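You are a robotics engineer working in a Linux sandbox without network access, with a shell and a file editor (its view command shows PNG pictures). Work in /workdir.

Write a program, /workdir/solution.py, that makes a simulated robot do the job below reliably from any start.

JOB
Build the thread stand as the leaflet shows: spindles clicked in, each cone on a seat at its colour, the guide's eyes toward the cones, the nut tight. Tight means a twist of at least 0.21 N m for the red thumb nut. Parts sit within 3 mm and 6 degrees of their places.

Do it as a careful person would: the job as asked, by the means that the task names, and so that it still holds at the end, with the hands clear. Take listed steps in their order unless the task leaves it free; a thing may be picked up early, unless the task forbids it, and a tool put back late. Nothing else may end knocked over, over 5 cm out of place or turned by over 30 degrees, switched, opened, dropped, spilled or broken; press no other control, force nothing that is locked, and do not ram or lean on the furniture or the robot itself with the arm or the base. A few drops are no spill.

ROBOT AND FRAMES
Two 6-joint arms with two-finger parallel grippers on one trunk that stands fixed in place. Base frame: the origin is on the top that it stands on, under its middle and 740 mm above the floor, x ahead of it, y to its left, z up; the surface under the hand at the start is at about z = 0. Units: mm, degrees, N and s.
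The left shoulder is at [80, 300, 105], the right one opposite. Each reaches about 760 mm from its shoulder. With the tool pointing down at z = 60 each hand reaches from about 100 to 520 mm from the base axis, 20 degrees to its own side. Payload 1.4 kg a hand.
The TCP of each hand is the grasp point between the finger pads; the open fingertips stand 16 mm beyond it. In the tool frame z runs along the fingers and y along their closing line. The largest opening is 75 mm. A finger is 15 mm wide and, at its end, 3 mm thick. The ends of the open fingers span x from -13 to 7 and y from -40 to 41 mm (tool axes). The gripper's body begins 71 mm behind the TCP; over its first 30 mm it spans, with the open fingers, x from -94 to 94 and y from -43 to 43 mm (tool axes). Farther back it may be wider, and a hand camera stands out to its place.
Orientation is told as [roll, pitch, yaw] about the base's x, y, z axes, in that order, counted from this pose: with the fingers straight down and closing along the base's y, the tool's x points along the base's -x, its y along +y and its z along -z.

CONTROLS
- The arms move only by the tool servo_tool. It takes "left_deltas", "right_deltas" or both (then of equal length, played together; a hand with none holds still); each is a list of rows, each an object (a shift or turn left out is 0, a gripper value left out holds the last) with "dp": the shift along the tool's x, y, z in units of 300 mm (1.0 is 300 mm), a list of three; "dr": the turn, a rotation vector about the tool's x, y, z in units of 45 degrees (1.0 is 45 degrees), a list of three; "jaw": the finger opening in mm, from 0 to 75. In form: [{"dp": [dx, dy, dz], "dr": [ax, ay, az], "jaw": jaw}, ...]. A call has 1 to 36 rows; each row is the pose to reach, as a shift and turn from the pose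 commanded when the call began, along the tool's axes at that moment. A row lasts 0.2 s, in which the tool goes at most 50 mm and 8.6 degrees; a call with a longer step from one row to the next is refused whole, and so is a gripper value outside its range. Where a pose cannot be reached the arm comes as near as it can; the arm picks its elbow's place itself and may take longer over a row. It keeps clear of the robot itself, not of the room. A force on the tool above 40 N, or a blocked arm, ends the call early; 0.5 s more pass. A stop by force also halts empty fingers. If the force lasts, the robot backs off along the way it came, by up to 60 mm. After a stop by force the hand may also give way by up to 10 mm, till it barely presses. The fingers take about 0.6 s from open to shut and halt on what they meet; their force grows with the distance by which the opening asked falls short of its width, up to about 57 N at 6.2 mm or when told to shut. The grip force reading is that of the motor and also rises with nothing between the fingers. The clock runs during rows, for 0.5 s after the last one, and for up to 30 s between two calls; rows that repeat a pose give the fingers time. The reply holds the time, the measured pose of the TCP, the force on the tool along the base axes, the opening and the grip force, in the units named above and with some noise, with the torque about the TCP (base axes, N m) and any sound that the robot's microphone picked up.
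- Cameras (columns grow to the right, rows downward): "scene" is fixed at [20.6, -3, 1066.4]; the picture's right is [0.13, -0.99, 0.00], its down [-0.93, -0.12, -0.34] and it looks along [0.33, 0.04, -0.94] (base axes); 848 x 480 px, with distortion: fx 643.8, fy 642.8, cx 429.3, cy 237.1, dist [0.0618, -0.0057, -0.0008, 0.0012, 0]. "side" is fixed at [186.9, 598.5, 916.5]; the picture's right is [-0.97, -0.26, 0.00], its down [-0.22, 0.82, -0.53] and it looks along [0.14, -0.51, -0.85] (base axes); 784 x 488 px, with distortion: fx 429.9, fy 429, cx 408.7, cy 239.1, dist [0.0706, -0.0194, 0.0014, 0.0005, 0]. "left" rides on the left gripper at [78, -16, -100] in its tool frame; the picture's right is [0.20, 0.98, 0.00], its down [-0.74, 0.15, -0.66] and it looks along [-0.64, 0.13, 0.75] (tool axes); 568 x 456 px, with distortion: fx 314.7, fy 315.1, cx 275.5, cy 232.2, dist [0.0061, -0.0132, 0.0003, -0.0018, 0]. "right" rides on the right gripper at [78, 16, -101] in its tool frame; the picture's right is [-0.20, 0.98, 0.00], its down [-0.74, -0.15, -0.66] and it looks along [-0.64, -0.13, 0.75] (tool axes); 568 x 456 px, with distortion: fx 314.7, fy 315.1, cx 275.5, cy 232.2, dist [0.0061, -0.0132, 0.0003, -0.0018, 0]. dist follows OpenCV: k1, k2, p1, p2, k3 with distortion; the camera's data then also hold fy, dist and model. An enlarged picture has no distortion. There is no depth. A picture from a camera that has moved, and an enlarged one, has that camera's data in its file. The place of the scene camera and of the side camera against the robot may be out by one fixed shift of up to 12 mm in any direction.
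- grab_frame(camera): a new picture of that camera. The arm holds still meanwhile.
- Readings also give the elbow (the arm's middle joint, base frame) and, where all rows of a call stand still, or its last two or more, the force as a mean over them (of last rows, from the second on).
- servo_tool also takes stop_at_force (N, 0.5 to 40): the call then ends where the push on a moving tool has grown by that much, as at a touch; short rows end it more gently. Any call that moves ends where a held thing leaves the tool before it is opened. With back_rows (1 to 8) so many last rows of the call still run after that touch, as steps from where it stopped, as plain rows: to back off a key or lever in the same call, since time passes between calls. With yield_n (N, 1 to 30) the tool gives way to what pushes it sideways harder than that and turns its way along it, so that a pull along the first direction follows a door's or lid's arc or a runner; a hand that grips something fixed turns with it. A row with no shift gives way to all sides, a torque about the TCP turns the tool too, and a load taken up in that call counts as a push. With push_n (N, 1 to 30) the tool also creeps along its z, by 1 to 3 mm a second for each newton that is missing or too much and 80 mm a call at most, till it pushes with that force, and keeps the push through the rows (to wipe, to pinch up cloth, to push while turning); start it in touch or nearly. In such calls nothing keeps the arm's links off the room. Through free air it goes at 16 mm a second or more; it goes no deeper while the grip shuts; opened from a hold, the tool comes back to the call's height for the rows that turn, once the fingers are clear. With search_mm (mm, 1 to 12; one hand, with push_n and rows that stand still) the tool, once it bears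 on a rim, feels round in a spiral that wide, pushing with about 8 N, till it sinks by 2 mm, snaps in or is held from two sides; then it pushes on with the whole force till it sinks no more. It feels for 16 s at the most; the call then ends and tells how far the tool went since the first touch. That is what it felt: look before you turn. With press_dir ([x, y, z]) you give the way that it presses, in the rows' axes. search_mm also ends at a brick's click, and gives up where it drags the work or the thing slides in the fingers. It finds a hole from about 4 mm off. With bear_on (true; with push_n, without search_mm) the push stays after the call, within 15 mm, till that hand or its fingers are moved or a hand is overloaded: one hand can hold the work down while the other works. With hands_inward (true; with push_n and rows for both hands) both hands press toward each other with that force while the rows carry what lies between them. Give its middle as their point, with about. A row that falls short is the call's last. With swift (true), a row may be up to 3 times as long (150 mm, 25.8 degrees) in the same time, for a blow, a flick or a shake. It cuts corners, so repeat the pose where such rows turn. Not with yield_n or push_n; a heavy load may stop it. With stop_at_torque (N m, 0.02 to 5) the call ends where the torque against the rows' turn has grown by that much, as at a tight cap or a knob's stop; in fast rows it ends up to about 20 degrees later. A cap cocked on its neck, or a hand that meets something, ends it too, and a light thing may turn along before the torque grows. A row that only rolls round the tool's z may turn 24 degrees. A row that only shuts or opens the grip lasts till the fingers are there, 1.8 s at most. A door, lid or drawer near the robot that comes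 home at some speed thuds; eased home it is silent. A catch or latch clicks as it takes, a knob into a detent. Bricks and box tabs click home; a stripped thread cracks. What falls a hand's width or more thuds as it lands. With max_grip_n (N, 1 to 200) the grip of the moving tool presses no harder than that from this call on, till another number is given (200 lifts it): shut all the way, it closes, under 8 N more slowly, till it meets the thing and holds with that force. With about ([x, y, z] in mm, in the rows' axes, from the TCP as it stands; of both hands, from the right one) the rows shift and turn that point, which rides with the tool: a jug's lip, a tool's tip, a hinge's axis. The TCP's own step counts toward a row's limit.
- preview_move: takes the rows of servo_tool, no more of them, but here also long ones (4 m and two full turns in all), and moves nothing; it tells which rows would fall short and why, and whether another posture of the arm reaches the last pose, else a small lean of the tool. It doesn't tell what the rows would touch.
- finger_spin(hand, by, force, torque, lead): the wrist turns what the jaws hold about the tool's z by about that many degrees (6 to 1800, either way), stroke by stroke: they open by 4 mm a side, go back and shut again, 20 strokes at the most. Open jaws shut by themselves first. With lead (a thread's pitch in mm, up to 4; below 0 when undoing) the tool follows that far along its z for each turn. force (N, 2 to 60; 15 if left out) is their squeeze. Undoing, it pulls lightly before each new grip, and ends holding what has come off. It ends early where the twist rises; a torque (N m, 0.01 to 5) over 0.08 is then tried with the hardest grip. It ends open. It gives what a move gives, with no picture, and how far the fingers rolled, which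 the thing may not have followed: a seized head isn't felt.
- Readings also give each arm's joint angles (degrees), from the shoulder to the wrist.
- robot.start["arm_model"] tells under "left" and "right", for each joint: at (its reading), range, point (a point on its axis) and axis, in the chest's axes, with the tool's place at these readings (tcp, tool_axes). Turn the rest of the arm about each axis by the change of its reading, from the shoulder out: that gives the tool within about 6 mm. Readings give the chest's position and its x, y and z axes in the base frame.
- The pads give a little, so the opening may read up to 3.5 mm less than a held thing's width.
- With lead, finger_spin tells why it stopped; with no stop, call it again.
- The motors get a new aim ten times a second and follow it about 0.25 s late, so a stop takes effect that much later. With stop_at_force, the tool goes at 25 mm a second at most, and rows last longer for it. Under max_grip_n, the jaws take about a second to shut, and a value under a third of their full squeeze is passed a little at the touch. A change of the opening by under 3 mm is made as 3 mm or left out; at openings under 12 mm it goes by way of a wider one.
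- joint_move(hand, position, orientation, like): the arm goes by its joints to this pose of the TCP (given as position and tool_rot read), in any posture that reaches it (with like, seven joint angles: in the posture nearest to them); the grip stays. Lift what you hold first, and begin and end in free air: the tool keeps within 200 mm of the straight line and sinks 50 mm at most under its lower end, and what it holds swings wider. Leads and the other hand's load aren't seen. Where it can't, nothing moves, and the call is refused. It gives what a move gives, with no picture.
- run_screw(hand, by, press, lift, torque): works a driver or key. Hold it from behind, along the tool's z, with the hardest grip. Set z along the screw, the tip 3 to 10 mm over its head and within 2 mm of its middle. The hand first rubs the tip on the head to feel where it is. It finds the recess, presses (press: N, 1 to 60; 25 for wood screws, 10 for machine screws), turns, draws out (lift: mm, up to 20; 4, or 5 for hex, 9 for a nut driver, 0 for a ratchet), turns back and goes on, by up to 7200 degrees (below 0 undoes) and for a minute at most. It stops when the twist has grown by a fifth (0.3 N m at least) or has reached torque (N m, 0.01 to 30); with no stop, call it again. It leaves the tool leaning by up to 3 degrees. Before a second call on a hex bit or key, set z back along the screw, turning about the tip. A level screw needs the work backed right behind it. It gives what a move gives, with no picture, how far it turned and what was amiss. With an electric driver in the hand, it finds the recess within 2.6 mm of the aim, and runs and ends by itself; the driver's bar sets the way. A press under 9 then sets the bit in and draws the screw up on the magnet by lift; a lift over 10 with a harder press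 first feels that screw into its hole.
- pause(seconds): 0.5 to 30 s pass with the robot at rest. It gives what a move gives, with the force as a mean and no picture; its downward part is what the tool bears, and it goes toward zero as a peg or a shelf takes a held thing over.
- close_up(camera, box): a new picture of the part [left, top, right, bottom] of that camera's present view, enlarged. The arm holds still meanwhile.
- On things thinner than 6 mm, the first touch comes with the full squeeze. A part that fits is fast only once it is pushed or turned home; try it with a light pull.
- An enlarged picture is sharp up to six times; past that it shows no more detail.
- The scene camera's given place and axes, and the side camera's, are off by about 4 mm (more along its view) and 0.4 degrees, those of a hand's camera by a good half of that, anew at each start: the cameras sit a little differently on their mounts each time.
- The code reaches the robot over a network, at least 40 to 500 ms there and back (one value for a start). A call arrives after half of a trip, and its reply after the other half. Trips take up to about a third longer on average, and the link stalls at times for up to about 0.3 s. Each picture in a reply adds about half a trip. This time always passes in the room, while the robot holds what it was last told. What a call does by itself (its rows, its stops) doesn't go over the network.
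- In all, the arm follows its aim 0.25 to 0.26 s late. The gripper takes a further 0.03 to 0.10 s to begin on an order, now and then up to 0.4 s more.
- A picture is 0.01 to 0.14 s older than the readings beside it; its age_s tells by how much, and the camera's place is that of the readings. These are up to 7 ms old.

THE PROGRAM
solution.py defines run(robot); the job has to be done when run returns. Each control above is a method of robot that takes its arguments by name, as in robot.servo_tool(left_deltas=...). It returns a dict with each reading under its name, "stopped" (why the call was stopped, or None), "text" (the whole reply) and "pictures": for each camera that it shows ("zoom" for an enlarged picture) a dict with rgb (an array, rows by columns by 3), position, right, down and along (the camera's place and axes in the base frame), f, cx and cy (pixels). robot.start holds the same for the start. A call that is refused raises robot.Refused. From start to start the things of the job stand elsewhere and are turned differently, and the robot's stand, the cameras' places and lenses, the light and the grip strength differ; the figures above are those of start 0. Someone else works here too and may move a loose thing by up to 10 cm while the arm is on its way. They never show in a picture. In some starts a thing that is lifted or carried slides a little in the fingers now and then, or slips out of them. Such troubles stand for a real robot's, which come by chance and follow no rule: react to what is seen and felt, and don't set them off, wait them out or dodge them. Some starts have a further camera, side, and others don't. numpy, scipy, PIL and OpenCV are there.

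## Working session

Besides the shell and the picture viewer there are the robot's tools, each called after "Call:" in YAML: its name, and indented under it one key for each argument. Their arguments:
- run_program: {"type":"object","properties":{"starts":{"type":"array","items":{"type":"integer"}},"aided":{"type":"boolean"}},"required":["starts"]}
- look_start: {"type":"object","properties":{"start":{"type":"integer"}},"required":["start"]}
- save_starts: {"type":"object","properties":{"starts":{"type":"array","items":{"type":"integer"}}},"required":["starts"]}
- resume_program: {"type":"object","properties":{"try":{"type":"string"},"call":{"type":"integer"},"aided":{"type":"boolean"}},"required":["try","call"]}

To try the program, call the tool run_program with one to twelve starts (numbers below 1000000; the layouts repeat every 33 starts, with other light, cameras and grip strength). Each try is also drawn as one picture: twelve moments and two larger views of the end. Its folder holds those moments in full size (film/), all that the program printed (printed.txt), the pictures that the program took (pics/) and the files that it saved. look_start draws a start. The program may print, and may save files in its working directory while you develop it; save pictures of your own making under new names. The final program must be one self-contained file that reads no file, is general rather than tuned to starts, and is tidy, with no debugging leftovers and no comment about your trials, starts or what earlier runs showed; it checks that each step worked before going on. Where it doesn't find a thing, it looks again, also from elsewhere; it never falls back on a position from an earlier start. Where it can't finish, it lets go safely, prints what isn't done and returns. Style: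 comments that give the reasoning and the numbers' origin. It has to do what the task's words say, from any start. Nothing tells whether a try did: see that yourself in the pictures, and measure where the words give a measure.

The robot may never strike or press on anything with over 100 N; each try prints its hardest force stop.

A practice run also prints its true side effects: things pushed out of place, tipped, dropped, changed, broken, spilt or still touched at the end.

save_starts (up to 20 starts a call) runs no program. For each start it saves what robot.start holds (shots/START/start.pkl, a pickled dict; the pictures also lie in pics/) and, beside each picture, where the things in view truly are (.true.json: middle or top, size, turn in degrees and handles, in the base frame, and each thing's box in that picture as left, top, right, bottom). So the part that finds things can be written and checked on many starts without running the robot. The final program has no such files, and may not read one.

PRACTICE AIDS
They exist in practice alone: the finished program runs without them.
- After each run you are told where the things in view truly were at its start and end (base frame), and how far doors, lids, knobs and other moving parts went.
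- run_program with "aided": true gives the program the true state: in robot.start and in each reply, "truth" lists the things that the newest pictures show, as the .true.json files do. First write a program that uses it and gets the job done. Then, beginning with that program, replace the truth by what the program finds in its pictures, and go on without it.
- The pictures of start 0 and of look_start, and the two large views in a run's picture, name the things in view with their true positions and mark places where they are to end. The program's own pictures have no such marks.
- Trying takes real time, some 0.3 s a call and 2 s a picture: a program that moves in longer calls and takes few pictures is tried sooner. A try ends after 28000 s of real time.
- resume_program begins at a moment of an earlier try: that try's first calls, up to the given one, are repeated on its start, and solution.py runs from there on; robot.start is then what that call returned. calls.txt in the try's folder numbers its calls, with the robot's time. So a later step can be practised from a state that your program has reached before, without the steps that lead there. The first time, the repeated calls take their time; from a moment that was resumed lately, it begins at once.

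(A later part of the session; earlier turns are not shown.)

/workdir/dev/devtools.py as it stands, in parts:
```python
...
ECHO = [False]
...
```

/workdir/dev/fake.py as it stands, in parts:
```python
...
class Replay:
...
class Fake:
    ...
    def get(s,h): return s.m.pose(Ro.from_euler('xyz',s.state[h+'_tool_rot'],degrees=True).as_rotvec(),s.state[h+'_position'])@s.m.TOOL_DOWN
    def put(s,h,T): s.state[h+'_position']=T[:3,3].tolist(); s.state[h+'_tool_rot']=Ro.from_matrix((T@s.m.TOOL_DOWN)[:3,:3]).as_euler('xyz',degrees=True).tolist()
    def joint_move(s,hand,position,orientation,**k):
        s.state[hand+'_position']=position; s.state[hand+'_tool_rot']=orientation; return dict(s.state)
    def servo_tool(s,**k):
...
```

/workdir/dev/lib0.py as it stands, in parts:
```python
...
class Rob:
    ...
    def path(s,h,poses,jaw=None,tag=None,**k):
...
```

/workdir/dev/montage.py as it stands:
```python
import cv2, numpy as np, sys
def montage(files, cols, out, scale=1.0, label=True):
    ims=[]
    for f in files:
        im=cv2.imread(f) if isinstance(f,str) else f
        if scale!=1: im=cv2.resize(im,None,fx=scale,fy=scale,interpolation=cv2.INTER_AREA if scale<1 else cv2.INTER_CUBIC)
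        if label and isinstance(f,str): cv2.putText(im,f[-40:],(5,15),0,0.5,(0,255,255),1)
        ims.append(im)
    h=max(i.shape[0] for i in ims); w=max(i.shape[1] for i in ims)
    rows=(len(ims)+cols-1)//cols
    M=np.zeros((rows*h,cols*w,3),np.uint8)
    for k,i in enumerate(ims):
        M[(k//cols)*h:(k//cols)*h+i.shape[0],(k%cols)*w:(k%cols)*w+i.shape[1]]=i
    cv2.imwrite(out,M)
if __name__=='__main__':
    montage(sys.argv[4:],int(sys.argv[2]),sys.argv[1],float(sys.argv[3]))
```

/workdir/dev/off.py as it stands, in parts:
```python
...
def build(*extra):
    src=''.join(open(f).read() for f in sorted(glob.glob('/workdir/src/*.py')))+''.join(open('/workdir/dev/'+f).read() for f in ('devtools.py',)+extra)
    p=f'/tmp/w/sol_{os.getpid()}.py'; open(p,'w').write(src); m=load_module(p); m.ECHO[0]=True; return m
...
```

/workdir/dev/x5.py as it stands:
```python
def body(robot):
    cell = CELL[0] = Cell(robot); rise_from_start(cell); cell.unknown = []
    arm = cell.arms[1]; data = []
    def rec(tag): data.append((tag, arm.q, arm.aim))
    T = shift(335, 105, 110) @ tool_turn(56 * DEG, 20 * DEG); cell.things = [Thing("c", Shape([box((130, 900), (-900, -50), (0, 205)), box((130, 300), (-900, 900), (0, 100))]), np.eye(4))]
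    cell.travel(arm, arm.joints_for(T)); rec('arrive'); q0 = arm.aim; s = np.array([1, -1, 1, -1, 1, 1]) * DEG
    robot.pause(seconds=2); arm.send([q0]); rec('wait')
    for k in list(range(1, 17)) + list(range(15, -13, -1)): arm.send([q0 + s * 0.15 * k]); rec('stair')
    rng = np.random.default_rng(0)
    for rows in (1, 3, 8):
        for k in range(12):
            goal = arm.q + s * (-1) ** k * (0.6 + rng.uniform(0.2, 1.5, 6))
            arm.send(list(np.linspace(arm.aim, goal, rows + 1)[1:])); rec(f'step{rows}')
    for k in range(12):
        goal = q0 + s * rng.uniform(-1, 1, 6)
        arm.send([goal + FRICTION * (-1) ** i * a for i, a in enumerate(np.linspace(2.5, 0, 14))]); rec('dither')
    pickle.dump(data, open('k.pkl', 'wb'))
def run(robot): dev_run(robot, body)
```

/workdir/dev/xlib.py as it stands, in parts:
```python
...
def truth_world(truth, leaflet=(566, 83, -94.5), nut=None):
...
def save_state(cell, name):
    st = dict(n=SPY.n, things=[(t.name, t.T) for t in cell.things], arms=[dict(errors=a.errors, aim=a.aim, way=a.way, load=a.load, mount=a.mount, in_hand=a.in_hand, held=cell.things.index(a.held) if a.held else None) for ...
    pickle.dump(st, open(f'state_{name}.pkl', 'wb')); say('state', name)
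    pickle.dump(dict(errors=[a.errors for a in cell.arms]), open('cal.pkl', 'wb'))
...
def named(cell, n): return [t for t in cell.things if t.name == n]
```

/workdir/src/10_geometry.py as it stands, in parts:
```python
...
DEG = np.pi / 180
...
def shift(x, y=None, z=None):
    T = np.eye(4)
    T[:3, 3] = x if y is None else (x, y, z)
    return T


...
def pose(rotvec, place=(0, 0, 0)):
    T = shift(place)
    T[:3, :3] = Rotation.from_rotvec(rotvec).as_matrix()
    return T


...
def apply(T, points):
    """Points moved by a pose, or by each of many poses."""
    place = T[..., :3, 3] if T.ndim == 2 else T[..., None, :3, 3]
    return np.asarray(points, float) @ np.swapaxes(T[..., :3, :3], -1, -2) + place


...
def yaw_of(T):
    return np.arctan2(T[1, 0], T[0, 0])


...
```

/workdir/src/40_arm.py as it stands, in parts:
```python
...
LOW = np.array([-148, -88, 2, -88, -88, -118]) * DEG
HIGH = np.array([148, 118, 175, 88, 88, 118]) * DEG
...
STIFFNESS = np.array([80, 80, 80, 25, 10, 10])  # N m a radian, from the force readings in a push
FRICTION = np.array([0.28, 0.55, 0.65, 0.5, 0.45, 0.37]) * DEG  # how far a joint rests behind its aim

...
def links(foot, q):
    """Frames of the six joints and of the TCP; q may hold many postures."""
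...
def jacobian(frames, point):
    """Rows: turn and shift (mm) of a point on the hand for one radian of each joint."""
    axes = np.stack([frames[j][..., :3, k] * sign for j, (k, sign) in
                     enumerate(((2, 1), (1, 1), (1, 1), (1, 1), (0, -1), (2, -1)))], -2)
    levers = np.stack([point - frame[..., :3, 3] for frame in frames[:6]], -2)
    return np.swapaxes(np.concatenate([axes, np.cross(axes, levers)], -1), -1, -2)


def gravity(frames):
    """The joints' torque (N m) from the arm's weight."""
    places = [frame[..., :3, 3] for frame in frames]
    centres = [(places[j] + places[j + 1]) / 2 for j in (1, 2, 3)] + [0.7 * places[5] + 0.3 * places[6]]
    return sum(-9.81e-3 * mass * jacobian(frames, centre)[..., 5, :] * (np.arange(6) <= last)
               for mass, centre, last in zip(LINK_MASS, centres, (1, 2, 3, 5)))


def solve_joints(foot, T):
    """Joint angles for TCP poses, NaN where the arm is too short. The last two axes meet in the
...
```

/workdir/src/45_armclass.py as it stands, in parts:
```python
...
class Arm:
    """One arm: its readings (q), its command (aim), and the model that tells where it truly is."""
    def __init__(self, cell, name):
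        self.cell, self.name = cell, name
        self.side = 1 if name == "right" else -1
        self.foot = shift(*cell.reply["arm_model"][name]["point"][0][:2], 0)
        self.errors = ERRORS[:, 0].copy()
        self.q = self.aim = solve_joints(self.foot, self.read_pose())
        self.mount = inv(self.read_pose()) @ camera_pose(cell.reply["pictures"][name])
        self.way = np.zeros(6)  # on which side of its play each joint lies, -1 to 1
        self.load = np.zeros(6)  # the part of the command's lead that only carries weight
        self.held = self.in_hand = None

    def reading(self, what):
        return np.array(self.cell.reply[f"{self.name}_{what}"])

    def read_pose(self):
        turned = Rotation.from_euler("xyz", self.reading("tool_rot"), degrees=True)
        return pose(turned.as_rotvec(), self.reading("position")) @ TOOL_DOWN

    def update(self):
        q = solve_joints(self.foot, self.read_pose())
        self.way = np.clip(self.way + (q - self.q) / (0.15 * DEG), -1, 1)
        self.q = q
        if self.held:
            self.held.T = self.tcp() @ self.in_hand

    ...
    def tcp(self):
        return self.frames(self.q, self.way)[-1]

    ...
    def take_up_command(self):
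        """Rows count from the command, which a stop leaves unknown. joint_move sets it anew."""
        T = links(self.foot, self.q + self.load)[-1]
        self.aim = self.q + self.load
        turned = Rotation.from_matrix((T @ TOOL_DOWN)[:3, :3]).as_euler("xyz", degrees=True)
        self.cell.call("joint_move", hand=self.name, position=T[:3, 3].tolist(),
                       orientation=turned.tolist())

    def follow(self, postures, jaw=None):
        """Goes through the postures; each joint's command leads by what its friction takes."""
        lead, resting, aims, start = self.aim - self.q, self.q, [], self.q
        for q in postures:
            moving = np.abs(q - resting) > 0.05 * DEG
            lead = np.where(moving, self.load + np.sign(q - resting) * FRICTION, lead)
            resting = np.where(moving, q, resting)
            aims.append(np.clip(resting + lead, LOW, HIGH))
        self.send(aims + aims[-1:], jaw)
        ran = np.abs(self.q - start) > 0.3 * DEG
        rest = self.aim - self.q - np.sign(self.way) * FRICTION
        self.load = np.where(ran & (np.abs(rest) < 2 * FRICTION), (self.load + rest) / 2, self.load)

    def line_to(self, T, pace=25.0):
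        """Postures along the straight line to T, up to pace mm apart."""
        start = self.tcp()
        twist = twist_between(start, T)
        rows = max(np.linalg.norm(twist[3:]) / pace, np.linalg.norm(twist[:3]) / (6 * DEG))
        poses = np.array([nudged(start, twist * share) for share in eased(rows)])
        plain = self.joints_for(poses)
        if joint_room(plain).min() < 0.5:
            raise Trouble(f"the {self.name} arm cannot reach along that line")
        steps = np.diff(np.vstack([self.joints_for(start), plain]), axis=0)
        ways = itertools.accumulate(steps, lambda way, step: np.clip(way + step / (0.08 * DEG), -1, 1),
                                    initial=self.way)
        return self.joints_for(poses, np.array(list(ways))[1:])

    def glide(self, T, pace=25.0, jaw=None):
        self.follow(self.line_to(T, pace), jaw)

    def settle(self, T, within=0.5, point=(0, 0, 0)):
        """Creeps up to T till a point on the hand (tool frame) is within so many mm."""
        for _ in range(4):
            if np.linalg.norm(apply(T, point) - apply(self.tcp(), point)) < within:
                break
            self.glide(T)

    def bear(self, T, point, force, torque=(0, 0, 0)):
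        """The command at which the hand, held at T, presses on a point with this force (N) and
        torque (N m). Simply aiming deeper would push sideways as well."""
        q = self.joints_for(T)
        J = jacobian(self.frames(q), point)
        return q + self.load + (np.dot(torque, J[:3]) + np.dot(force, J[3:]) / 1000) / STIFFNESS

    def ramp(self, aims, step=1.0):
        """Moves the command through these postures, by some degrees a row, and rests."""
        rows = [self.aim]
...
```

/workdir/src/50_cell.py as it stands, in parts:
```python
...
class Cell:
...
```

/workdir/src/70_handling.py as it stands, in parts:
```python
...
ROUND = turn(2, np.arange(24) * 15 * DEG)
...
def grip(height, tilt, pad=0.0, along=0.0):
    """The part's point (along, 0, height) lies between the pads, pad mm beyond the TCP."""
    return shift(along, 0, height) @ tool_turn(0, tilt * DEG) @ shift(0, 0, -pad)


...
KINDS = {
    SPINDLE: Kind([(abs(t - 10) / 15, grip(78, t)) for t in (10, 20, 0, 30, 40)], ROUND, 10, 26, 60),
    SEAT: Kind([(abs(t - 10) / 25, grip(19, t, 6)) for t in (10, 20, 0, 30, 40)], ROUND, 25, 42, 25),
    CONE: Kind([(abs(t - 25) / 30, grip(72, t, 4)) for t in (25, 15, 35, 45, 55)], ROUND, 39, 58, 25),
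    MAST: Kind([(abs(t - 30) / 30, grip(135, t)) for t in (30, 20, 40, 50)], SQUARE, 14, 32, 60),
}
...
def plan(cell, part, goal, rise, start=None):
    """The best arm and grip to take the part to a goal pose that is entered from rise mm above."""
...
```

```bash
cd /tmp/w; cat > /workdir/dev/a5.py <<'EOF'
import sys; sys.path.insert(0,'/workdir/dev')
from off import *
m=build('xlib.py','x5.py'); m.ECHO[0]=False
D=[]
_s=m.Arm.send
def send(s,aims,*a,**k):
    _s(s,aims,*a,**k)
    if s.name=='right': D.append((len(aims),s.aim.copy(),s.q.copy(),s.reading('joint angles'),s.reading('position'),s.reading('tool_rot'),m.links(s.foot,s.aim)[-1],s.reading('elbow')))
m.Arm.send=send
try: m.body(Replay('013_start0'))
except BaseException as e: print('end',e)
pickle.dump(D,open('/tmp/w/fr.pkl','wb'))
i0=[i for i,d in enumerate(D) if d[0]==1][0]
for n,a,q,j,p,r,T,el in D[i0-1:i0+46]: print('aim',np.degrees(a),'q',np.degrees(q),'j',j[[0,1,3,4,5,6]],p,r,el)
EOF
python3 /workdir/dev/a5.py | cut -c1-230
```

```text
end servo_tool was refused: row 1 steps farther than a row can; nothing moved
aim [56.21 43.52 47.31 68.32 -0.43 -0.48] q [56.39 43.02 46.25 69.13 -0.29 -0.48] j [56.4 43.  46.3 69.1 89.7 -0.5] [331.9 109.9 121.5] [  0.1 -21.6  56.9] [ 171.  -132.9  297.9]
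aim [56.21 43.52 47.31 68.32 -0.43 -0.48] q [56.39 43.1  46.19 69.21 -0.29 -0.47] j [56.4 43.  46.3 69.1 89.7 -0.5] [331.8 109.8 121.1] [  0.1 -21.5  56.9] [ 171.  -132.9  297.9]
aim [56.36 43.37 47.46 68.17 -0.28 -0.33] q [56.41 43.19 46.22 69.19 -0.28 -0.46] j [56.4 43.1 46.3 69.1 89.7 -0.4] [331.7 109.9 120.2] [  0.1 -21.4  56.9] [ 171.  -132.9  297.9]
aim [56.51 43.22 47.61 68.02 -0.13 -0.18] q [56.49 43.05 47.09 68.26 -0.21 -0.29] j [56.5 43.1 47.  68.3 89.7 -0.3] [331.8 111.2 117.7] [  0.1 -21.6  56.8] [ 171.  -132.9  297.9]
aim [56.66 43.07 47.76 67.87  0.02 -0.03] q [56.55 43.19 47.52 68.09 -0.29 -0.23] j [56.5 43.1 47.7 68.  89.7 -0.3] [330.8 111.1 114.5] [  0.2 -21.2  56.8] [ 170.1 -133.   297.8]
aim [56.81 42.92 47.91 67.72  0.17  0.12] q [56.62 43.06 47.79 67.85 -0.23 -0.07] j [56.6 43.1 47.7 68.  89.7 -0.1] [330.4 111.5 114.4] [  0.2 -21.3  56.7] [ 170.1 -133.   297.8]
aim [56.96 42.77 48.06 67.57  0.32  0.27] q [56.7  43.16 47.63 67.91 -0.13 -0.09] j [56.7 43.1 47.8 67.9 89.9 -0.1] [330.2 112.  114.3] [  0.1 -21.3  56.8] [ 170.1 -133.   297.8]
aim [57.11 42.62 48.21 67.42  0.47  0.42] q [56.87 43.17 47.93 67.8   0.1   0.25] j [56.9 43.1 48.2 67.6 90.1  0.3] [329.1 112.1 112.8] [  0.  -21.1  56.6] [ 169.1 -132.   298. ]
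aim [57.26 42.47 48.36 67.27  0.62  0.57] q [57.03 43.07 48.1  67.63  0.25  0.4 ] j [57.  43.  48.1 67.7 90.2  0.4] [328.3 112.8 112.9] [ -0.1 -21.2  56.6] [ 169.1 -132.   298. ]
aim [57.41 42.32 48.51 67.12  0.77  0.72] q [57.18 42.86 48.73 66.91  0.37  0.44] j [57.2 42.8 48.8 66.9 90.4  0.4] [328.  114.1 112. ] [ -0.2 -21.5  56.7] [ 167.9 -132.1  299.1]
aim [57.56 42.17 48.66 66.97  0.92  0.87] q [57.34 42.86 48.76 66.89  0.5   0.5 ] j [57.3 42.8 48.8 66.9 90.5  0.5] [327.1 114.7 111.9] [ -0.3 -21.5  56.8] [ 167.9 -132.1  299.1]
aim [57.71 42.02 48.81 66.82  1.07  1.02] q [57.35 42.84 48.79 66.88  0.5   0.51] j [57.3 42.9 48.7 66.9 90.5  0.5] [327.  114.7 111.9] [ -0.3 -21.5  56.8] [ 167.9 -132.1  299.1]
aim [57.86 41.87 48.96 66.67  1.22  1.17] q [57.61 42.72 48.87 66.82  0.87  0.94] j [57.6 42.8 48.8 66.9 90.9  1. ] [325.7 115.5 112.5] [ -0.5 -21.6  56.6] [ 167.1 -132.   299. ]
aim [58.01 41.72 49.11 66.52  1.37  1.32] q [57.69 42.75 48.82 66.84  0.9   1.01] j [57.7 42.8 48.8 66.9 91.   1.1] [325.2 115.9 112.5] [ -0.5 -21.6  56.6] [ 166.  -131.9  299.1]
aim [58.16 41.57 49.26 66.37  1.52  1.47] q [57.87 42.77 48.72 66.93  0.97  1.19] j [57.9 42.7 48.8 66.9 91.   1.2] [323.9 116.7 112.8] [ -0.5 -21.6  56.6] [ 166.  -131.2  298.9]
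aim [58.31 41.42 49.41 66.22  1.67  1.62] q [57.95 42.34 49.15 66.42  1.11  1.25] j [58.  42.3 49.2 66.4 91.1  1.2] [324.  117.4 114.5] [ -0.6 -22.1  56.6] [ 165.1 -132.2  300.1]
aim [58.46 41.27 49.56 66.07  1.82  1.77] q [58.29 42.31 49.1  66.52  1.6   1.48] j [58.3 42.2 49.3 66.4 91.6  1.5] [322.4 118.1 115. ] [ -1.  -22.1  56.7] [ 163.9 -132.1  301. ]
aim [58.61 41.12 49.71 65.92  1.97  1.92] q [58.36 42.22 49.28 66.44  1.63  1.54] j [58.4 42.2 49.3 66.4 91.7  1.6] [321.8 118.2 114.9] [ -1.  -22.1  56.7] [ 163.  -131.9  301.1]
aim [58.46 41.27 49.56 66.07  1.82  1.77] q [58.36 42.07 49.54 66.23  1.63  1.54] j [58.4 42.2 49.3 66.4 91.7  1.6] [321.8 118.2 115. ] [ -1.  -22.2  56.7] [ 163.  -131.9  301.1]
aim [58.31 41.42 49.41 66.22  1.67  1.62] q [58.29 42.14 49.41 66.38  1.64  1.57] j [58.3 42.1 49.4 66.4 91.6  1.5] [322.2 117.7 114.9] [ -1.  -22.1  56.6] [ 164. -132.  301.]
aim [58.16 41.57 49.26 66.37  1.52  1.47] q [58.26 42.21 49.24 66.48  1.63  1.54] j [58.3 42.1 49.4 66.4 91.6  1.5] [322.5 117.7 115.1] [ -1.  -22.1  56.6] [ 164. -132.  301.]
aim [58.01 41.72 49.11 66.52  1.37  1.32] q [58.2  42.12 49.36 66.36  1.64  1.58] j [58.2 42.  49.6 66.2 91.6  1.5] [323.  117.5 115.4] [ -1.  -22.2  56.5] [ 164.1 -133.1  300.8]
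aim [57.86 41.87 48.96 66.67  1.22  1.17] q [58.11 42.18 49.46 66.48  1.4   1.49] j [58.1 42.2 49.5 66.4 91.4  1.5] [322.7 116.7 114.2] [ -0.8 -21.9  56.5] [ 164.1 -133.1  300.8]
aim [57.71 42.02 48.81 66.82  1.07  1.02] q [58.04 42.17 49.43 66.52  1.41  1.52] j [58.  42.1 49.5 66.4 91.4  1.5] [323.2 116.3 114.4] [ -0.8 -21.9  56.4] [ 164.1 -133.1  300.8]
aim [57.56 42.17 48.66 66.97  0.92  0.87] q [57.86 42.08 49.63 66.4   1.13  1.08] j [57.9 42.2 49.5 66.5 91.1  1.1] [324.  115.6 114.2] [ -0.7 -21.9  56.7] [ 165.  -132.8  300.9]
aim [57.41 42.32 48.51 67.12  0.77  0.72] q [57.75 42.18 49.42 66.51  1.09  0.97] j [57.7 42.2 49.5 66.5 91.1  1. ] [324.9 115.3 114.4] [ -0.7 -21.9  56.7] [ 165.  -132.8  300.9]
aim [57.26 42.47 48.36 67.27  0.62  0.57] q [57.69 42.16 49.49 66.57  1.17  0.92] j [57.7 42.2 49.4 66.6 91.1  0.9] [325.3 114.5 114.2] [ -0.8 -21.8  56.7] [ 166.1 -132.9  301. ]
aim [57.11 42.62 48.21 67.42  0.47  0.42] q [57.65 42.18 49.42 66.61  1.05  0.88] j [57.7 42.2 49.4 66.6 91.1  0.9] [325.4 114.5 114.3] [ -0.7 -21.8  56.7] [ 166.1 -132.9  301. ]
aim [56.96 42.77 48.06 67.57  0.32  0.27] q [57.26 42.37 48.   67.64  0.78  0.71] j [57.3 42.4 48.  67.6 90.9  0.8] [327.8 113.3 119.2] [ -0.5 -22.   56.5] [ 167.1 -134.1  300.1]
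aim [56.81 42.92 47.91 67.72  0.17  0.12] q [57.27 42.32 48.15 67.54  0.92  0.8 ] j [57.2 42.4 48.1 67.6 90.8  0.7] [328.  113.1 118.9] [ -0.6 -22.   56.4] [ 167.1 -134.1  300.1]
aim [56.66 43.07 47.76 67.87  0.02 -0.03] q [56.85 42.46 47.94 67.7   0.13  0.32] j [56.8 42.5 48.  67.7 90.1  0.3] [329.4 112.2 118.7] [  0.  -21.9  56.5] [ 167.8 -134.   300.1]
aim [56.51 43.22 47.61 68.02 -0.13 -0.18] q [56.67 42.38 48.09 67.62 -0.04  0.16] j [56.7 42.4 48.  67.6 90.   0.1] [330.3 111.4 118.6] [  0.1 -21.9  56.5] [ 169. -134.  300.]
aim [56.36 43.37 47.46 68.17 -0.28 -0.33] q [56.59 42.36 48.13 67.61 -0.07  0.08] j [56.6 42.4 48.1 67.6 90.   0. ] [330.8 111.  118.6] [  0.1 -21.9  56.5] [ 169.1 -135.1  300. ]
aim [56.21 43.52 47.31 68.32 -0.43 -0.48] q [56.56 42.56 48.18 67.76 -0.01 -0.04] j [56.6 42.5 48.4 67.6 90.   0. ] [330.8 110.1 116.6] [  0.  -21.5  56.6] [ 169.1 -135.1  300. ]
aim [56.06 43.67 47.16 68.47 -0.58 -0.63] q [56.48 42.67 48.11 67.92 -0.08 -0.21] j [56.5 42.6 48.3 67.8 89.9 -0.2] [331.1 109.4 115.9] [  0.  -21.3  56.7] [ 170.  -134.2  298.8]
aim [55.91 43.82 47.01 68.62 -0.73 -0.78] q [56.28 42.7  48.34 67.76 -0.29 -0.49] j [56.3 42.8 48.2 67.8 89.7 -0.5] [332.2 108.6 114.6] [  0.1 -21.2  56.8] [ 170.9 -133.9  299.1]
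aim [55.76 43.97 46.86 68.77 -0.88 -0.93] q [56.04 43.79 46.67 69.04 -0.5  -0.53] j [56.  43.8 46.7 69.  89.5 -0.5] [333.5 107.9 113.1] [  0.3 -20.5  56.6] [ 173.1 -132.   295.9]
aim [55.61 44.12 46.71 68.92 -1.03 -1.08] q [55.91 43.86 46.49 69.16 -0.54 -0.64] j [55.9 43.8 46.7 69.  89.5 -0.6] [334.4 107.4 113.4] [  0.3 -20.5  56.6] [ 174.  -132.   295.9]
aim [55.46 44.27 46.56 69.07 -1.18 -1.23] q [55.78 43.68 46.84 68.89 -0.59 -0.77] j [55.8 43.8 46.7 69.  89.4 -0.8] [335.3 106.8 113.3] [  0.3 -20.6  56.6] [ 174.  -132.   295.9]
aim [55.31 44.42 46.41 69.22 -1.33 -1.38] q [55.58 43.76 46.67 68.97 -0.62 -0.86] j [55.6 43.7 46.8 69.  89.3 -0.9] [336.8 106.  113.4] [  0.3 -20.6  56.5] [ 174.  -133.2  296. ]
aim [55.16 44.57 46.26 69.37 -1.48 -1.53] q [55.31 43.93 46.42 69.28 -1.25 -1.21] j [55.3 43.8 46.6 69.1 88.7 -1.2] [337.2 105.2 113.1] [  0.8 -20.4  56.6] [ 175.  -133.1  296.4]
aim [55.01 44.72 46.11 69.52 -1.63 -1.68] q [55.17 43.97 46.36 69.29 -1.4  -1.34] j [55.2 43.8 46.6 69.1 88.6 -1.4] [338.  104.8 113. ] [  0.9 -20.4  56.6] [ 176.  -133.9  296.1]
aim [54.86 44.87 45.96 69.67 -1.78 -1.83] q [55.19 43.96 46.39 69.28 -1.29 -1.33] j [55.2 43.8 46.7 69.1 88.6 -1.4] [338.1 104.7 113. ] [  0.8 -20.4  56.6] [ 176.  -133.9  296.1]
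aim [54.71 45.02 45.81 69.82 -1.93 -1.98] q [54.89 44.39 46.21 69.65 -1.68 -1.89] j [54.9 44.3 46.3 69.6 88.3 -1.9] [339.1 102.9 110.1] [  1.  -19.8  56.9] [ 177.9 -132.9  293.9]
aim [54.56 45.17 45.66 69.97 -2.08 -2.13] q [54.8  44.38 46.27 69.59 -1.71 -1.98] j [54.8 44.3 46.4 69.6 88.2 -2. ] [339.7 102.5 109.9] [  1.  -19.8  56.9] [ 177.9 -132.9  293.9]
aim [54.41 45.32 45.51 70.12 -2.23 -2.28] q [54.7  44.35 46.25 69.65 -1.74 -2.07] j [54.7 44.3 46.3 69.6 88.2 -2.1] [340.3 101.9 110.2] [  1.  -19.8  56.9] [ 177.9 -132.9  293.9]
aim [56.33 43.2  47.1  68.83  0.11 -0.08] q [55.91 44.2  46.42 69.39 -0.17 -0.46] j [55.9 44.1 46.6 69.2 89.9 -0.5] [334.8 106.3 110.8] [  0.  -20.   56.4] [ 174.  -131.1  294.9]
```

```bash
cd /tmp/w; ls /workdir/runs; cat > /workdir/dev/a6.py <<'EOF'
import sys; sys.path.insert(0,'/workdir/dev')
from off import *
m=build(); m.ECHO[0]=False
for run in sys.argv[1:]:
    R=Replay(run); c=m.Cell(R); aim={}; D={a.name:[] for a in c.arms}
    for e in R.log:
        if 'refused' in e or 'left_position' not in e['reply']: continue
        q0={a.name:a.q for a in c.arms}; c.reply=e['reply']; [a.update() for a in c.arms]
        if e['name']=='joint_move': aim[e['args']['hand']]=m.pose(Ro.from_euler('xyz',e['args']['orientation'],degrees=True).as_rotvec(),e['args']['position'])@m.TOOL_DOWN
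        if e['name']=='servo_tool':
            for a in c.arms:
                rows=e['args'].get(a.name+'_deltas')
                if rows and a.name in aim:
                    Ts=np.array([aim[a.name]@m.pose(np.array(r['dr'])*np.pi/4,np.array(r['dp'])*300) for r in rows]); Q=m.solve_joints(a.foot,Ts); aim[a.name]=Ts[-1]
                    if len(rows)>6 and np.abs(Q[-1]-Q[-2]).max()<1e-6:
                        d=Q[-1]-Q[-5]; j=a.reading('joint angles')[[0,1,3,4,5,6]]
                        D[a.name].append((np.degrees(d),np.degrees(Q[-1]-a.q),m.gravity(m.links(a.foot,a.q))))
    for n in D:
        d,l,g=[np.array(x) for x in zip(*D[n])]; out=[]
        for j in range(6):
            k=np.abs(d[:,j])>0.8; s=np.sign(d[k,j]); A=np.c_[np.ones(k.sum()),s]; 
            x=np.linalg.lstsq(A,l[k,j],rcond=None)[0]; r=l[k,j]-A@x
            cc=np.corrcoef(r*s,np.abs(g[k,j]))[0,1] if j in(1,2,3,4) else 0
            out.append(f'J{j+1} off{x[0]:+.2f} f{x[1]:.2f} sd{r.std():.2f} c{cc:+.1f}')
        print(run,n,len(d),' | '.join(out))
EOF
python3 /workdir/dev/a6.py 008_start0 008_start20 010_start0
```

```text
003_start11
004_start11
005_start0
005_start20
005_start33
006_start0
007_start0
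008_start0
008_start20
009_start0
010_start0
011_start0
012_start0
013_start0
008_start0 left 15 J1 off-0.04 f0.39 sd0.16 c+0.0 | J2 off+0.04 f0.53 sd0.11 c+0.1 | J3 off+0.01 f0.63 sd0.18 c-0.1 | J4 off-0.01 f0.57 sd0.16 c+0.7 | J5 off-0.09 f0.49 sd0.18 c+0.7 | J6 off-0.10 f0.35 sd0.15 c+0.0
008_start0 right 11 J1 off+0.03 f0.19 sd0.06 c+0.0 | J2 off+0.04 f0.33 sd0.14 c+0.6 | J3 off-0.09 f0.42 sd0.14 c+0.1 | J4 off+0.01 f0.42 sd0.17 c+0.9 | J5 off-0.13 f0.40 sd0.13 c+0.5 | J6 off+0.06 f0.35 sd0.09 c+0.0
008_start20 left 11 J1 off+0.05 f0.18 sd0.12 c+0.0 | J2 off+0.02 f0.56 sd0.08 c+0.2 | J3 off-0.09 f0.79 sd0.32 c-0.1 | J4 off+0.11 f0.60 sd0.17 c-0.3 | J5 off+0.05 f0.46 sd0.13 c+0.8 | J6 off-0.10 f0.40 sd0.12 c+0.0
008_start20 right 12 J1 off-0.09 f0.32 sd0.17 c+0.0 | J2 off-0.07 f0.39 sd0.17 c+0.3 | J3 off+0.06 f0.40 sd0.23 c+0.1 | J4 off-0.05 f0.45 sd0.14 c-0.4 | J5 off-0.13 f0.58 sd0.14 c+0.6 | J6 off-0.10 f0.37 sd0.19 c+0.0
010_start0 left 10 J1 off+0.08 f0.30 sd0.13 c+0.0 | J2 off-0.02 f0.40 sd0.20 c+0.2 | J3 off+0.00 f0.35 sd0.28 c+0.5 | J4 off+0.14 f0.43 sd0.05 c-0.6 | J5 off+0.05 f0.45 sd0.23 c+0.8 | J6 off-0.01 f0.31 sd0.19 c+0.0
010_start0 right 10 J1 off-0.03 f0.18 sd0.10 c+0.0 | J2 off-0.09 f0.55 sd0.15 c+0.8 | J3 off-0.18 f0.51 sd0.40 c+0.4 | J4 off-0.00 f0.57 sd0.17 c+0.4 | J5 off-0.09 f0.34 sd0.15 c+0.2 | J6 off+0.02 f0.32 sd0.04 c+0.0
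```

```bash
cd /workdir; python3 - <<'EOF'
import re
p='src/45_armclass.py'; s=open(p).read()
s=s.replace('''        self.load = np.zeros(6)  # the part of the command's lead that only carries weight
''','')
s=s.replace('''        q = solve_joints(self.foot, self.read_pose())
        self.way = np.clip''','''        # The pose is the finer reading, but with the elbow near straight it leaves the joints in
        # doubt. So both count, each by its scatter: 0.05 degrees and 0.1 mm.
        q = solve_joints(self.foot, self.read_pose())
        read = (self.reading("joint angles")[[0, 1, 3, 4, 5, 6]] - (0, 0, 0, 0, 90, 0)) * DEG
        frames = links(self.foot, q)
        J = jacobian(frames, frames[-1][:3, 3]) * np.repeat([1, 0.05 * DEG / 0.1], 3)[:, None]
        q = q + np.linalg.solve(J.T @ J + np.eye(6), read - q)
        self.way = np.clip''')
s=s.replace('''        T = links(self.foot, self.q + self.load)[-1]
        self.aim = self.q + self.load
''','''        T = links(self.foot, self.q)[-1]
        self.aim = self.q
''')
a=s.index('    def follow('); b=s.index('    def line_to(')
s=s[:a]+'''    def lead(self, lead, step):
        """How far the command must lead for a step. A joint that goes on keeps its lag; one that
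        turns back gets a little less than its usual friction, as falling short is easier to mend."""
        onward = np.maximum(lead * np.sign(step), 0.75 * FRICTION)
        return np.sign(step) * np.where(np.abs(step) > 0.7 * DEG, FRICTION, np.minimum(onward, 2.5 * FRICTION))

    def follow(self, postures, jaw=None):
        """Goes through the postures; each joint's command leads by what its friction takes."""
        lead, resting, aims = self.aim - self.q, self.q, []
        for q in postures:
            moving = np.abs(q - resting) > 0.05 * DEG
            lead = np.where(moving, self.lead(lead, q - resting), lead)
            resting = np.where(moving, q, resting)
            aims.append(np.clip(resting + lead, LOW, HIGH))
        self.send(aims + aims[-1:], jaw)

'''+s[b:]
a=s.index('    def settle('); b=s.index('    def bear(')
s=s[:a]+'''    def settle(self, T, within=0.5, point=(0, 0, 0)):
        """Brings a point on the hand (tool frame) to within so many mm of its place at T, seen
        from above. The big joints stick and slip by some mm, so the wrist does the last part."""
        for _ in range(5):
            here = apply(self.tcp(), point)
            miss = apply(T, point) - here
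            if np.linalg.norm(miss) > 3:
                self.glide(T)
            elif np.linalg.norm(miss[:2]) > within:
                step = np.zeros(6)
                step[3:5] = np.linalg.solve(jacobian(self.frames(self.q), here)[3:5, 3:5], miss[:2])
                self.follow([self.q + step])
            else:
                break

'''+s[b:]
s=s.replace("return q + self.load + (np.dot","return q + (np.dot")
open(p,'w').write(s)
p='src/40_arm.py'; s=open(p).read()
s=s.replace("[0.28, 0.55, 0.65, 0.5, 0.45, 0.37]","[0.24, 0.5, 0.48, 0.45, 0.42, 0.33]")
open(p,'w').write(s)
p='dev/xlib.py'; s=open(p).read()
s=s.replace(" load=a.load,","")
open(p,'w').write(s)
EOF
cat > /tmp/w/t.py <<'EOF'
import sys; sys.path.insert(0,'/workdir/dev')
from off import *
m=build(); R=Replay('008_start20'); c=m.Cell(R)
for e in R.log[::12]:
    if 'left_position' in e.get('reply',{}):
        c.reply=e['reply']
        for a in c.arms: print(a.name,np.degrees(m.solve_joints(a.foot,a.read_pose())),a.reading('joint angles'))
print(R.start['arm_model']['left']['range'],R.start['arm_model']['right']['range'])
EOF
python3 /tmp/w/t.py
```

```text
left [-0.44 24.76 75.34 80.8   0.41 -0.54] [ 0.5 24.8  0.  75.3 80.9 89.6  0.5]
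right [-40.64   5.7   98.98  75.41   0.21 -40.54] [-40.6   5.7   0.   98.9  75.4  90.2 -40.6]
left [50.21 -6.48 65.64 79.34  0.07  0.08] [-50.2  -6.5   0.   65.6  79.3  90.    0. ]
right [-49.89  -7.03  66.05  80.28   0.64  -0.07] [-49.9  -7.    0.   66.1  80.3  90.6  -0.1]
left [50.15 -6.45 65.44 79.31  0.07 -0.04] [-50.2  -6.4   0.   65.4  79.3  89.9   0. ]
right [  -9.76  -12.5    84.65   80.73   38.48 -108.04] [  -9.8  -12.6    0.    84.7   80.6  128.5 -108.1]
left [47.22 -6.63 65.5  83.34 -1.08 -1.64] [-47.2  -6.6   0.   65.5  83.3  91.1   1.7]
right [ 23.63 -17.61  84.85  85.12  -9.72   8.88] [ 23.6 -17.6   0.   84.9  85.1  80.3   8.9]
left [-12.95  13.31  66.53  81.67  17.75  32.39] [ 13.   13.3   0.   66.6  81.6  72.2 -32.4]
right [-49.65  -6.99  66.59  80.29   0.08  -0.49] [-49.7  -7.1   0.   66.7  80.3  90.   -0.5]
left [ 20.17  -4.73  75.19  71.07  -0.29 -22.84] [-20.2  -4.8   0.   75.2  71.1  90.3  22.8]
right [-49.77  -7.05  66.59  80.16  -0.    -0.59] [-49.8  -7.    0.   66.4  80.3  90.   -0.6]
left [47.77 -6.63 65.62 82.73 -1.59 -1.13] [-47.7  -6.6   0.   65.7  82.7  91.7   1.2]
right [ 11.34 -41.03 124.2   75.66 -13.89 111.42] [ 11.4 -41.1   0.  124.3  75.6  76.2 111.5]
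[[-148.0, 173.0], [-88.0, 118.0], [0.0, 0.0], [2.0, 175.0], [-88.0, 88.0], [2.0, 178.0], [-118.0, 118.0]] [[-148.0, 173.0], [-88.0, 118.0], [0.0, 0.0], [2.0, 175.0], [-88.0, 88.0], [2.0, 178.0], [-118.0, 118.0]]
```

```bash
cd /workdir; python3 - <<'EOF'
p='src/45_armclass.py'; s=open(p).read()
s=s.replace('''        read = (self.reading("joint angles")[[0, 1, 3, 4, 5, 6]] - (0, 0, 0, 0, 90, 0)) * DEG
''','''        read = (self.reading("joint angles")[[0, 1, 3, 4, 5, 6]] - (0, 0, 0, 0, 90, 0)) * DEG
        read[[0, 4, 5]] *= self.side
''')
open(p,'w').write(s)
p='dev/fake.py'; s=open(p).read()
s=s.replace("""    def put(s,h,T): s.state""","""    def put(s,h,T):
        q=np.degrees(s.m.solve_joints(s.m.shift(*s.start['arm_model'][h]['point'][0][:2],0),T)); q[[0,4,5]]*=1 if h=='right' else -1
        s.state[h+'_joint angles']=[q[0],q[1],0,q[2],q[3],q[4]+90,q[5]]; s.state""")
s=s.replace("s.state[hand+'_tool_rot']=orientation; return","s.state[hand+'_tool_rot']=orientation; s.put(hand,s.get(hand)); return")
open(p,'w').write(s)
EOF
cat > dev/census.py <<'EOF'
import sys; sys.path.insert(0,'/workdir/dev')
from off import *
import time
m=build('xlib.py'); m.ECHO[0]=False
for n in map(int,sys.argv[1:]):
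    F=Fake(n,m); c=m.Cell(F); c.unknown=[]; c.things=[t for t in m.truth_world(F.start['truth']) if t.name!='leaflet']; base=c.things[0]; t0=time.time()
    out=[f'{n:2d} base {base.T[:2,3].round()} {m.yaw_of(base.T)/m.DEG:4.0f}']
    def best(parts,goal,rise):
        b=min(((m.plan(c,p,goal,rise),i) for i,p in enumerate(parts)),key=lambda x:x[0].cost); mv,i=b
        return mv,parts[i]
    for name,z,rise in(('spindle',6.5,35),('seat',18,105)):
        left=m.named(c,name); s=name[:2]+':'
        for h in sorted(m.HOLES,key=lambda h:-m.apply(base.T,(*h,0))[1]):
            if not left: s+=' ??'; continue
            left.sort(key=lambda t:-t.T[1,3])
            goal=base.T@m.shift(*h,z); mv,p=best(left[:1],goal,rise); s+=f' {mv.arm.name[0] if mv.arm else "-"}{mv.cost:.1f}'; p.T=goal; left.remove(p)
        out.append(s)
    s='cone:'
    for h,col in zip(m.HOLES,('teal','pink','yellow','purple','black')):
        p=m.named(c,col+' cone')
        if not p: s+=' ??'; continue
        goal=base.T@m.shift(*h,22); mv,p=best(p,goal,100); s+=f' {mv.arm.name[0] if mv.arm else "-"}{mv.cost:.1f}'; p.T=goal
    out.append(s)
    mv,p=best(m.named(c,'mast'),base.T@m.shift(*m.SOCKET,18),45); out.append(f'mast {mv.arm.name[0] if mv.arm else "-"}{mv.cost:.1f}')
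    print(' | '.join(out),f'{time.time()-t0:.0f}s',flush=True)
EOF
cd /tmp/w; (python3 /workdir/dev/census.py 0 1 2 3 4 6 7 8 9 10 11 12 13 14 15 16 > c1.txt 2>&1 &) ; python3 /workdir/dev/census.py 17 18 19 20 21 22 23 24 25 26 27 28 29 30 31 32 > c2.txt 2>&1; sleep 5; cat c1.txt c2.txt
```

```text
 0 base [357.   2.]  -89 | sp: r1.5 r0.9 r0.4 r0.5 -inf | se: l2.2 r2.2 r2.5 r1.8 r1.8 | cone: l0.0 l0.1 l0.0 l0.1 l1.0 | mast r0.6 5s
 1 base [233.  10.]  -59 | sp: r0.8 r0.5 r0.4 r0.5 -inf | se: r2.4 r2.0 r1.8 r3.0 r1.7 | cone: l0.1 l0.0 l0.0 l0.0 l0.6 | mast r0.3 6s
 2 base [375. -68.]   12 | sp: r1.5 r0.8 r0.7 r0.8 r7.1 | se: r2.7 l3.2 r1.8 r1.8 r1.9 | cone: l0.0 r0.0 r0.0 l1.3 r0.4 | mast r0.4 4s
 3 base [ 257. -206.]   90 | sp: r0.8 r0.8 r0.8 r0.8 r7.0 | se: r1.8 r1.8 r1.8 r1.9 r1.8 | cone: r2.6 r0.2 r0.2 l0.3 l0.0 | mast r1.5 5s
 4 base [375. -68.]  -91 | sp: r0.8 r0.6 r0.7 r0.8 r7.1 | se: l2.6 r2.2 r1.9 r1.8 r1.8 | cone: l1.5 l0.1 r0.1 l0.4 r0.1 | mast r0.5 3s
 6 base [348. -80.]  -95 | sp: r0.8 r0.6 r0.7 r0.8 r7.1 | se: r2.2 r2.6 r1.8 r1.8 r1.8 | cone: r0.7 l0.1 r0.1 l0.5 r0.1 | mast r0.6 4s
 7 base [ 370. -150.]  -90 | sp: r0.6 r0.8 r0.8 r0.8 r6.9 | se: r2.4 r1.8 r1.8 r1.8 r1.7 | cone: l0.0 l0.5 r0.1 r0.4 r0.1 | mast r0.4 4s
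 8 base [ 309. -226.]  178 | sp: r0.9 r0.8 r0.8 r0.8 r6.9 | se: r2.3 r1.9 r1.8 r1.8 r2.2 | cone: r0.2 r0.0 r0.0 l0.4 l0.4 | mast r0.9 4s
 9 base [ 356. -167.]  -99 | sp: r0.8 r0.8 r0.8 r0.8 r6.8 | se: r2.5 r1.8 r1.8 r1.8 r1.7 | cone: r0.0 r0.1 r0.1 r0.1 r0.1 | mast r1.2 4s
10 base [246. 100.]    4 | sp: r1.6 r0.9 r0.8 r0.5 -inf | se: l2.2 l2.2 r2.2 r1.9 -inf | cone: l0.3 l0.2 l0.3 l0.0 l0.0 | mast r0.2 3s
11 base [ 370. -170.]  101 | sp: r0.8 r0.8 r0.8 r0.8 r6.8 | se: r2.2 r1.8 r1.8 r1.7 r1.8 | cone: r1.0 r0.1 r0.2 r0.2 l0.1 | mast r0.9 3s
12 base [ 317. -219.]  -90 | sp: r0.3 r0.5 r0.8 r0.8 r6.7 | se: r2.0 r1.8 r1.8 r1.7 r1.8 | cone: r0.0 r0.1 r0.1 r0.1 r0.3 | mast r1.2 4s
13 base [270. -78.]  129 | sp: r0.4 r0.6 r0.7 r0.8 r7.1 | se: r1.9 r1.8 r1.9 r1.8 r1.8 | cone: l1.9 l0.4 l0.2 l0.0 l0.4 | mast r0.2 3s
14 base [ 365. -210.]  -91 | sp: r0.8 r0.8 r0.8 r0.8 r6.8 | se: l3.0 r1.8 r1.8 r1.7 r1.8 | cone: l0.2 r0.1 r0.1 r0.7 r0.2 | mast r1.0 3s
15 base [ 367. -105.]  -91 | sp: r0.8 r0.6 r0.7 r0.8 r7.1 | se: l3.0 r2.1 r1.8 r1.8 r1.8 | cone: l0.0 l0.0 r0.1 r1.1 r0.4 | mast r0.4 3s
16 base [ 355. -110.]   99 | sp: r0.8 r0.6 r0.7 r0.8 r7.1 | se: r2.5 r2.3 r1.8 r1.8 r3.5 | cone: -inf r0.6 r0.2 l0.0 r0.1 | mast r0.4 3s
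17 base [ 362. -212.]  -90 | sp: r0.8 r0.8 r0.8 r0.8 r6.8 | se: r1.9 r1.8 r1.8 r1.7 r1.8 | cone: l0.3 r0.1 r0.1 r0.4 r0.2 | mast r0.9 6s
18 base [269. -41.] -179 | sp: r0.9 r0.5 r0.4 r0.5 -inf | se: l2.2 r2.2 r2.0 r2.2 r1.8 | cone: r1.1 l0.1 r0.1 l0.1 l0.3 | mast r0.6 5s
19 base [338. -84.]  -74 | sp: r0.4 r0.6 r0.7 r0.8 r7.1 | se: l2.2 r1.8 r1.8 r3.0 r1.7 | cone: l0.0 l0.0 r0.1 r0.7 r0.1 | mast r0.3 4s
20 base [ 262. -129.]  178 | sp: r0.6 r0.8 r0.8 r0.8 r6.9 | se: r1.8 r1.8 r1.8 r2.1 r2.0 | cone: r0.3 r0.0 r0.1 l0.1 l0.3 | mast r0.6 5s
21 base [218. -24.]  -53 | sp: r0.4 r0.2 r0.3 r0.3 r6.2 | se: r1.8 l4.3 r2.0 r3.1 r1.7 | cone: l2.1 l0.0 r0.1 l0.0 r0.9 | mast r0.3 4s
22 base [ 247. -226.]   72 | sp: r0.8 r0.8 r0.8 r1.0 r7.8 | se: r1.8 r1.9 r1.8 r4.0 r1.9 | cone: r0.2 r0.4 r1.5 r0.0 r0.0 | mast -inf 6s
23 base [364. -80.]  -96 | sp: r0.8 r0.4 r0.5 r0.7 r7.7 | se: l2.7 r2.2 r2.0 r2.5 r1.8 | cone: l0.0 l0.1 r0.1 l0.6 r0.7 | mast r0.5 4s
24 base [ 283. -204.]  -85 | sp: r0.8 r0.8 r0.8 r0.8 r7.2 | se: r3.1 r1.8 r1.8 r2.0 r1.8 | cone: l0.6 r0.1 r0.1 r0.8 r0.3 | mast r1.0 4s
25 base [346.  26.]  -84 | sp: r1.5 r0.9 r0.4 r0.5 -inf | se: l2.9 r2.2 r2.3 r1.8 r1.8 | cone: l0.0 l0.1 l0.0 l0.0 l0.4 | mast r0.8 3s
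26 base [248. -70.] -178 | sp: r0.7 r0.5 r0.4 r0.5 -inf | se: r2.3 r1.9 r2.7 r1.8 r1.8 | cone: l0.3 l0.1 l0.1 l0.1 r0.7 | mast r0.6 4s
27 base [344.  21.]  -87 | sp: r1.5 r0.9 r0.4 r0.5 -inf | se: l1.8 r2.2 r2.2 r2.1 r1.8 | cone: l1.4 l0.1 r0.0 l0.0 l0.4 | mast r0.9 3s
28 base [ 313. -166.]  164 | sp: r0.8 r0.8 r0.8 r0.8 r6.8 | se: r1.8 r1.8 r2.0 r1.9 r2.2 | cone: r0.0 r0.0 r0.1 r0.1 l2.2 | mast r1.6 4s
29 base [272.  68.]  149 | sp: r0.9 r0.9 r0.9 r0.9 -inf | se: l1.8 r2.2 l2.2 r2.2 r3.1 | cone: l0.0 l0.0 l0.1 l0.0 l0.4 | mast r0.0 3s
30 base [258.  32.]  -15 | sp: r1.0 r0.9 r0.8 r0.5 -inf | se: r1.7 r1.7 r2.0 r2.2 -inf | cone: l0.0 l0.1 l0.0 l0.0 l0.2 | mast r0.1 4s
31 base [ 320. -161.]  171 | sp: r0.4 r0.6 r0.7 r0.8 r7.1 | se: r2.8 r1.8 r1.9 r1.9 r2.2 | cone: r5.1 r0.3 r0.0 l0.4 r0.1 | mast r0.5 4s
32 base [246.  -5.]   97 | sp: r0.9 r0.5 r0.4 r0.5 -inf | se: r2.2 l2.6 r1.9 r2.2 r1.8 | cone: l0.4 l0.0 l0.6 l0.0 l0.5 | mast r0.4 4s
```

```bash
cd /workdir; python3 - <<'EOF'
p='src/70_handling.py'; s=open(p).read()
s=s.replace("for t in (10, 20, 0, 30, 40)], ROUND, 10, 26, 60)","for t in (10, 20, 0, 30, 40, 50)], ROUND, 10, 26, 60)")
s=s.replace("for t in (10, 20, 0, 30, 40)], ROUND, 25, 42, 25)","for t in (10, 20, 0, 30, 40)], ROUND, 25, 42, 20)")
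s=s.replace("ROUND, 39, 58, 25)","ROUND, 39, 58, 15)")
s=s.replace("[(abs(t - 30) / 30, grip(135, t)) for t in (30, 20, 40, 50)]","[(abs(t - 30) / 30 + (135 - h) / 40, grip(h, t)) for h in (135, 105) for t in (30, 20, 40, 10, 50, 0, 60)]")
open(p,'w').write(s)
EOF
cd /tmp/w; python3 /workdir/dev/census.py 0 1 2 10 18 22 25 30; python3 - <<'EOF'
import sys; sys.path.insert(0,'/workdir/dev')
from off import *
m=build('xlib.py')
for n in (10,30,16,22):
    F=Fake(n,m); print(n,[(t.name[:4],t.T[:2,3].round().tolist()) for t in m.truth_world(F.start['truth'])], F.start['arm_model']['right']['point'][0])
EOF
```

```text
 0 base [357.   2.]  -89 | sp: r1.5 r0.9 r0.4 r0.5 r5.0 | se: l2.2 r2.2 r2.5 r1.8 r1.8 | cone: l0.0 l0.1 l0.0 l0.1 l1.0 | mast r0.6 3s
 1 base [233.  10.]  -59 | sp: r0.8 r0.5 r0.4 r0.5 r5.0 | se: r2.4 r2.0 r1.8 r3.0 r1.7 | cone: l0.1 l0.0 l0.0 l0.0 l0.6 | mast r0.3 3s
 2 base [375. -68.]   12 | sp: r1.5 r0.8 r0.7 r0.8 r4.8 | se: r2.7 l3.2 r1.8 r1.8 r1.9 | cone: l0.0 r0.0 r0.0 l1.3 r0.4 | mast r0.4 3s
10 base [246. 100.]    4 | sp: r1.6 r0.9 r0.8 r0.5 r6.3 | se: l2.2 l2.2 r2.2 r1.9 -inf | cone: l0.3 l0.2 l0.3 l0.0 l0.0 | mast r0.2 3s
18 base [269. -41.] -179 | sp: r0.9 r0.5 r0.4 r0.5 r5.0 | se: l2.2 r2.2 r2.0 r2.2 r1.8 | cone: r1.1 l0.1 r0.1 l0.1 l0.3 | mast r0.6 4s
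22 base [ 247. -226.]   72 | sp: r0.8 r0.8 r0.8 r1.0 r6.4 | se: r1.8 r1.9 r1.8 r4.0 r1.9 | cone: r0.2 r0.4 r1.5 r0.0 r0.0 | mast r3.2 4s
25 base [346.  26.]  -84 | sp: r1.5 r0.9 r0.4 r0.5 r5.0 | se: l2.9 r2.2 r2.3 r1.8 r1.8 | cone: l0.0 l0.1 l0.0 l0.0 l0.4 | mast r0.8 3s
30 base [258.  32.]  -15 | sp: r1.0 r0.9 r0.8 r0.5 r6.2 | se: r1.7 r1.7 r2.0 r2.2 -inf | cone: l0.0 l0.1 l0.0 l0.0 l0.2 | mast r0.1 3s
10 [('base', [246.0, 100.0]), ('seat', [305.0, -143.0]), ('teal', [186.0, 454.0]), ('seat', [269.0, -240.0]), ('pink', [347.0, 243.0]), ('seat', [141.0, -366.0]), ('yell', [243.0, 290.0]), ('seat', [392.0, -87.0]), ('purp', [370.0, 366.0]), ('seat', [409.0, -236.0]), ('blac', [308.0, 483.0]), ('mast', [485.0, -315.0]), ('bar', [497.0, 429.0]), ('spin', [485.0, -105.0]), ('spin', [485.0, -147.0]), ('spin', [485.0, -189.0]), ('spin', [485.0, -231.0]), ('spin', [485.0, -273.0]), ('rack', [485.0, -210.0]), ('leaf', [566.0, 83.0])] [60.0, -300.0, -40.9]
30 [('base', [258.0, 32.0]), ('seat', [276.0, -184.0]), ('teal', [276.0, 565.0]), ('seat', [182.0, -241.0]), ('pink', [416.0, 362.0]), ('seat', [155.0, -349.0]), ('yell', [297.0, 341.0]), ('seat', [378.0, -183.0]), ('purp', [356.0, 519.0]), ('seat', [379.0, -303.0]), ('blac', [280.0, 429.0]), ('mast', [485.0, -315.0]), ('bar', [378.0, 242.0]), ('spin', [485.0, -105.0]), ('spin', [485.0, -147.0]), ('spin', [485.0, -189.0]), ('spin', [485.0, -231.0]), ('spin', [485.0, -273.0]), ('rack', [485.0, -210.0]), ('leaf', [566.0, 83.0])] [60.0, -300.0, -40.9]
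16 [('base', [355.0, -110.0]), ('seat', [209.0, -276.0]), ('teal', [272.0, 400.0]), ('seat', [253.0, -405.0]), ('pink', [313.0, 226.0]), ('seat', [256.0, -524.0]), ('yell', [168.0, 104.0]), ('seat', [380.0, -366.0]), ('purp', [358.0, 319.0]), ('seat', [419.0, -539.0]), ('blac', [164.0, 187.0]), ('mast', [485.0, -515.0]), ('bar', [491.0, 183.0]), ('spin', [485.0, -305.0]), ('spin', [485.0, -347.0]), ('spin', [485.0, -389.0]), ('spin', [485.0, -431.0]), ('spin', [485.0, -473.0]), ('rack', [485.0, -410.0]), ('leaf', [566.0, 83.0])] [60.0, -300.0, -40.9]
22 [('base', [247.0, -226.0]), ('seat', [229.0, -471.0]), ('teal', [160.0, 166.0]), ('seat', [317.0, -481.0]), ('pink', [416.0, 14.0]), ('seat', [168.0, -594.0]), ('yell', [85.0, -74.0]), ('seat', [421.0, -335.0]), ('purp', [303.0, 54.0]), ('seat', [430.0, -581.0]), ('blac', [257.0, 139.0]), ('mast', [485.0, -615.0]), ('bar', [566.0, 80.0]), ('spin', [485.0, -405.0]), ('spin', [485.0, -447.0]), ('spin', [485.0, -489.0]), ('spin', [485.0, -531.0]), ('spin', [485.0, -573.0]), ('rack', [485.0, -510.0]), ('leaf', [566.0, 83.0])] [60.0, -300.0, -40.9]
```

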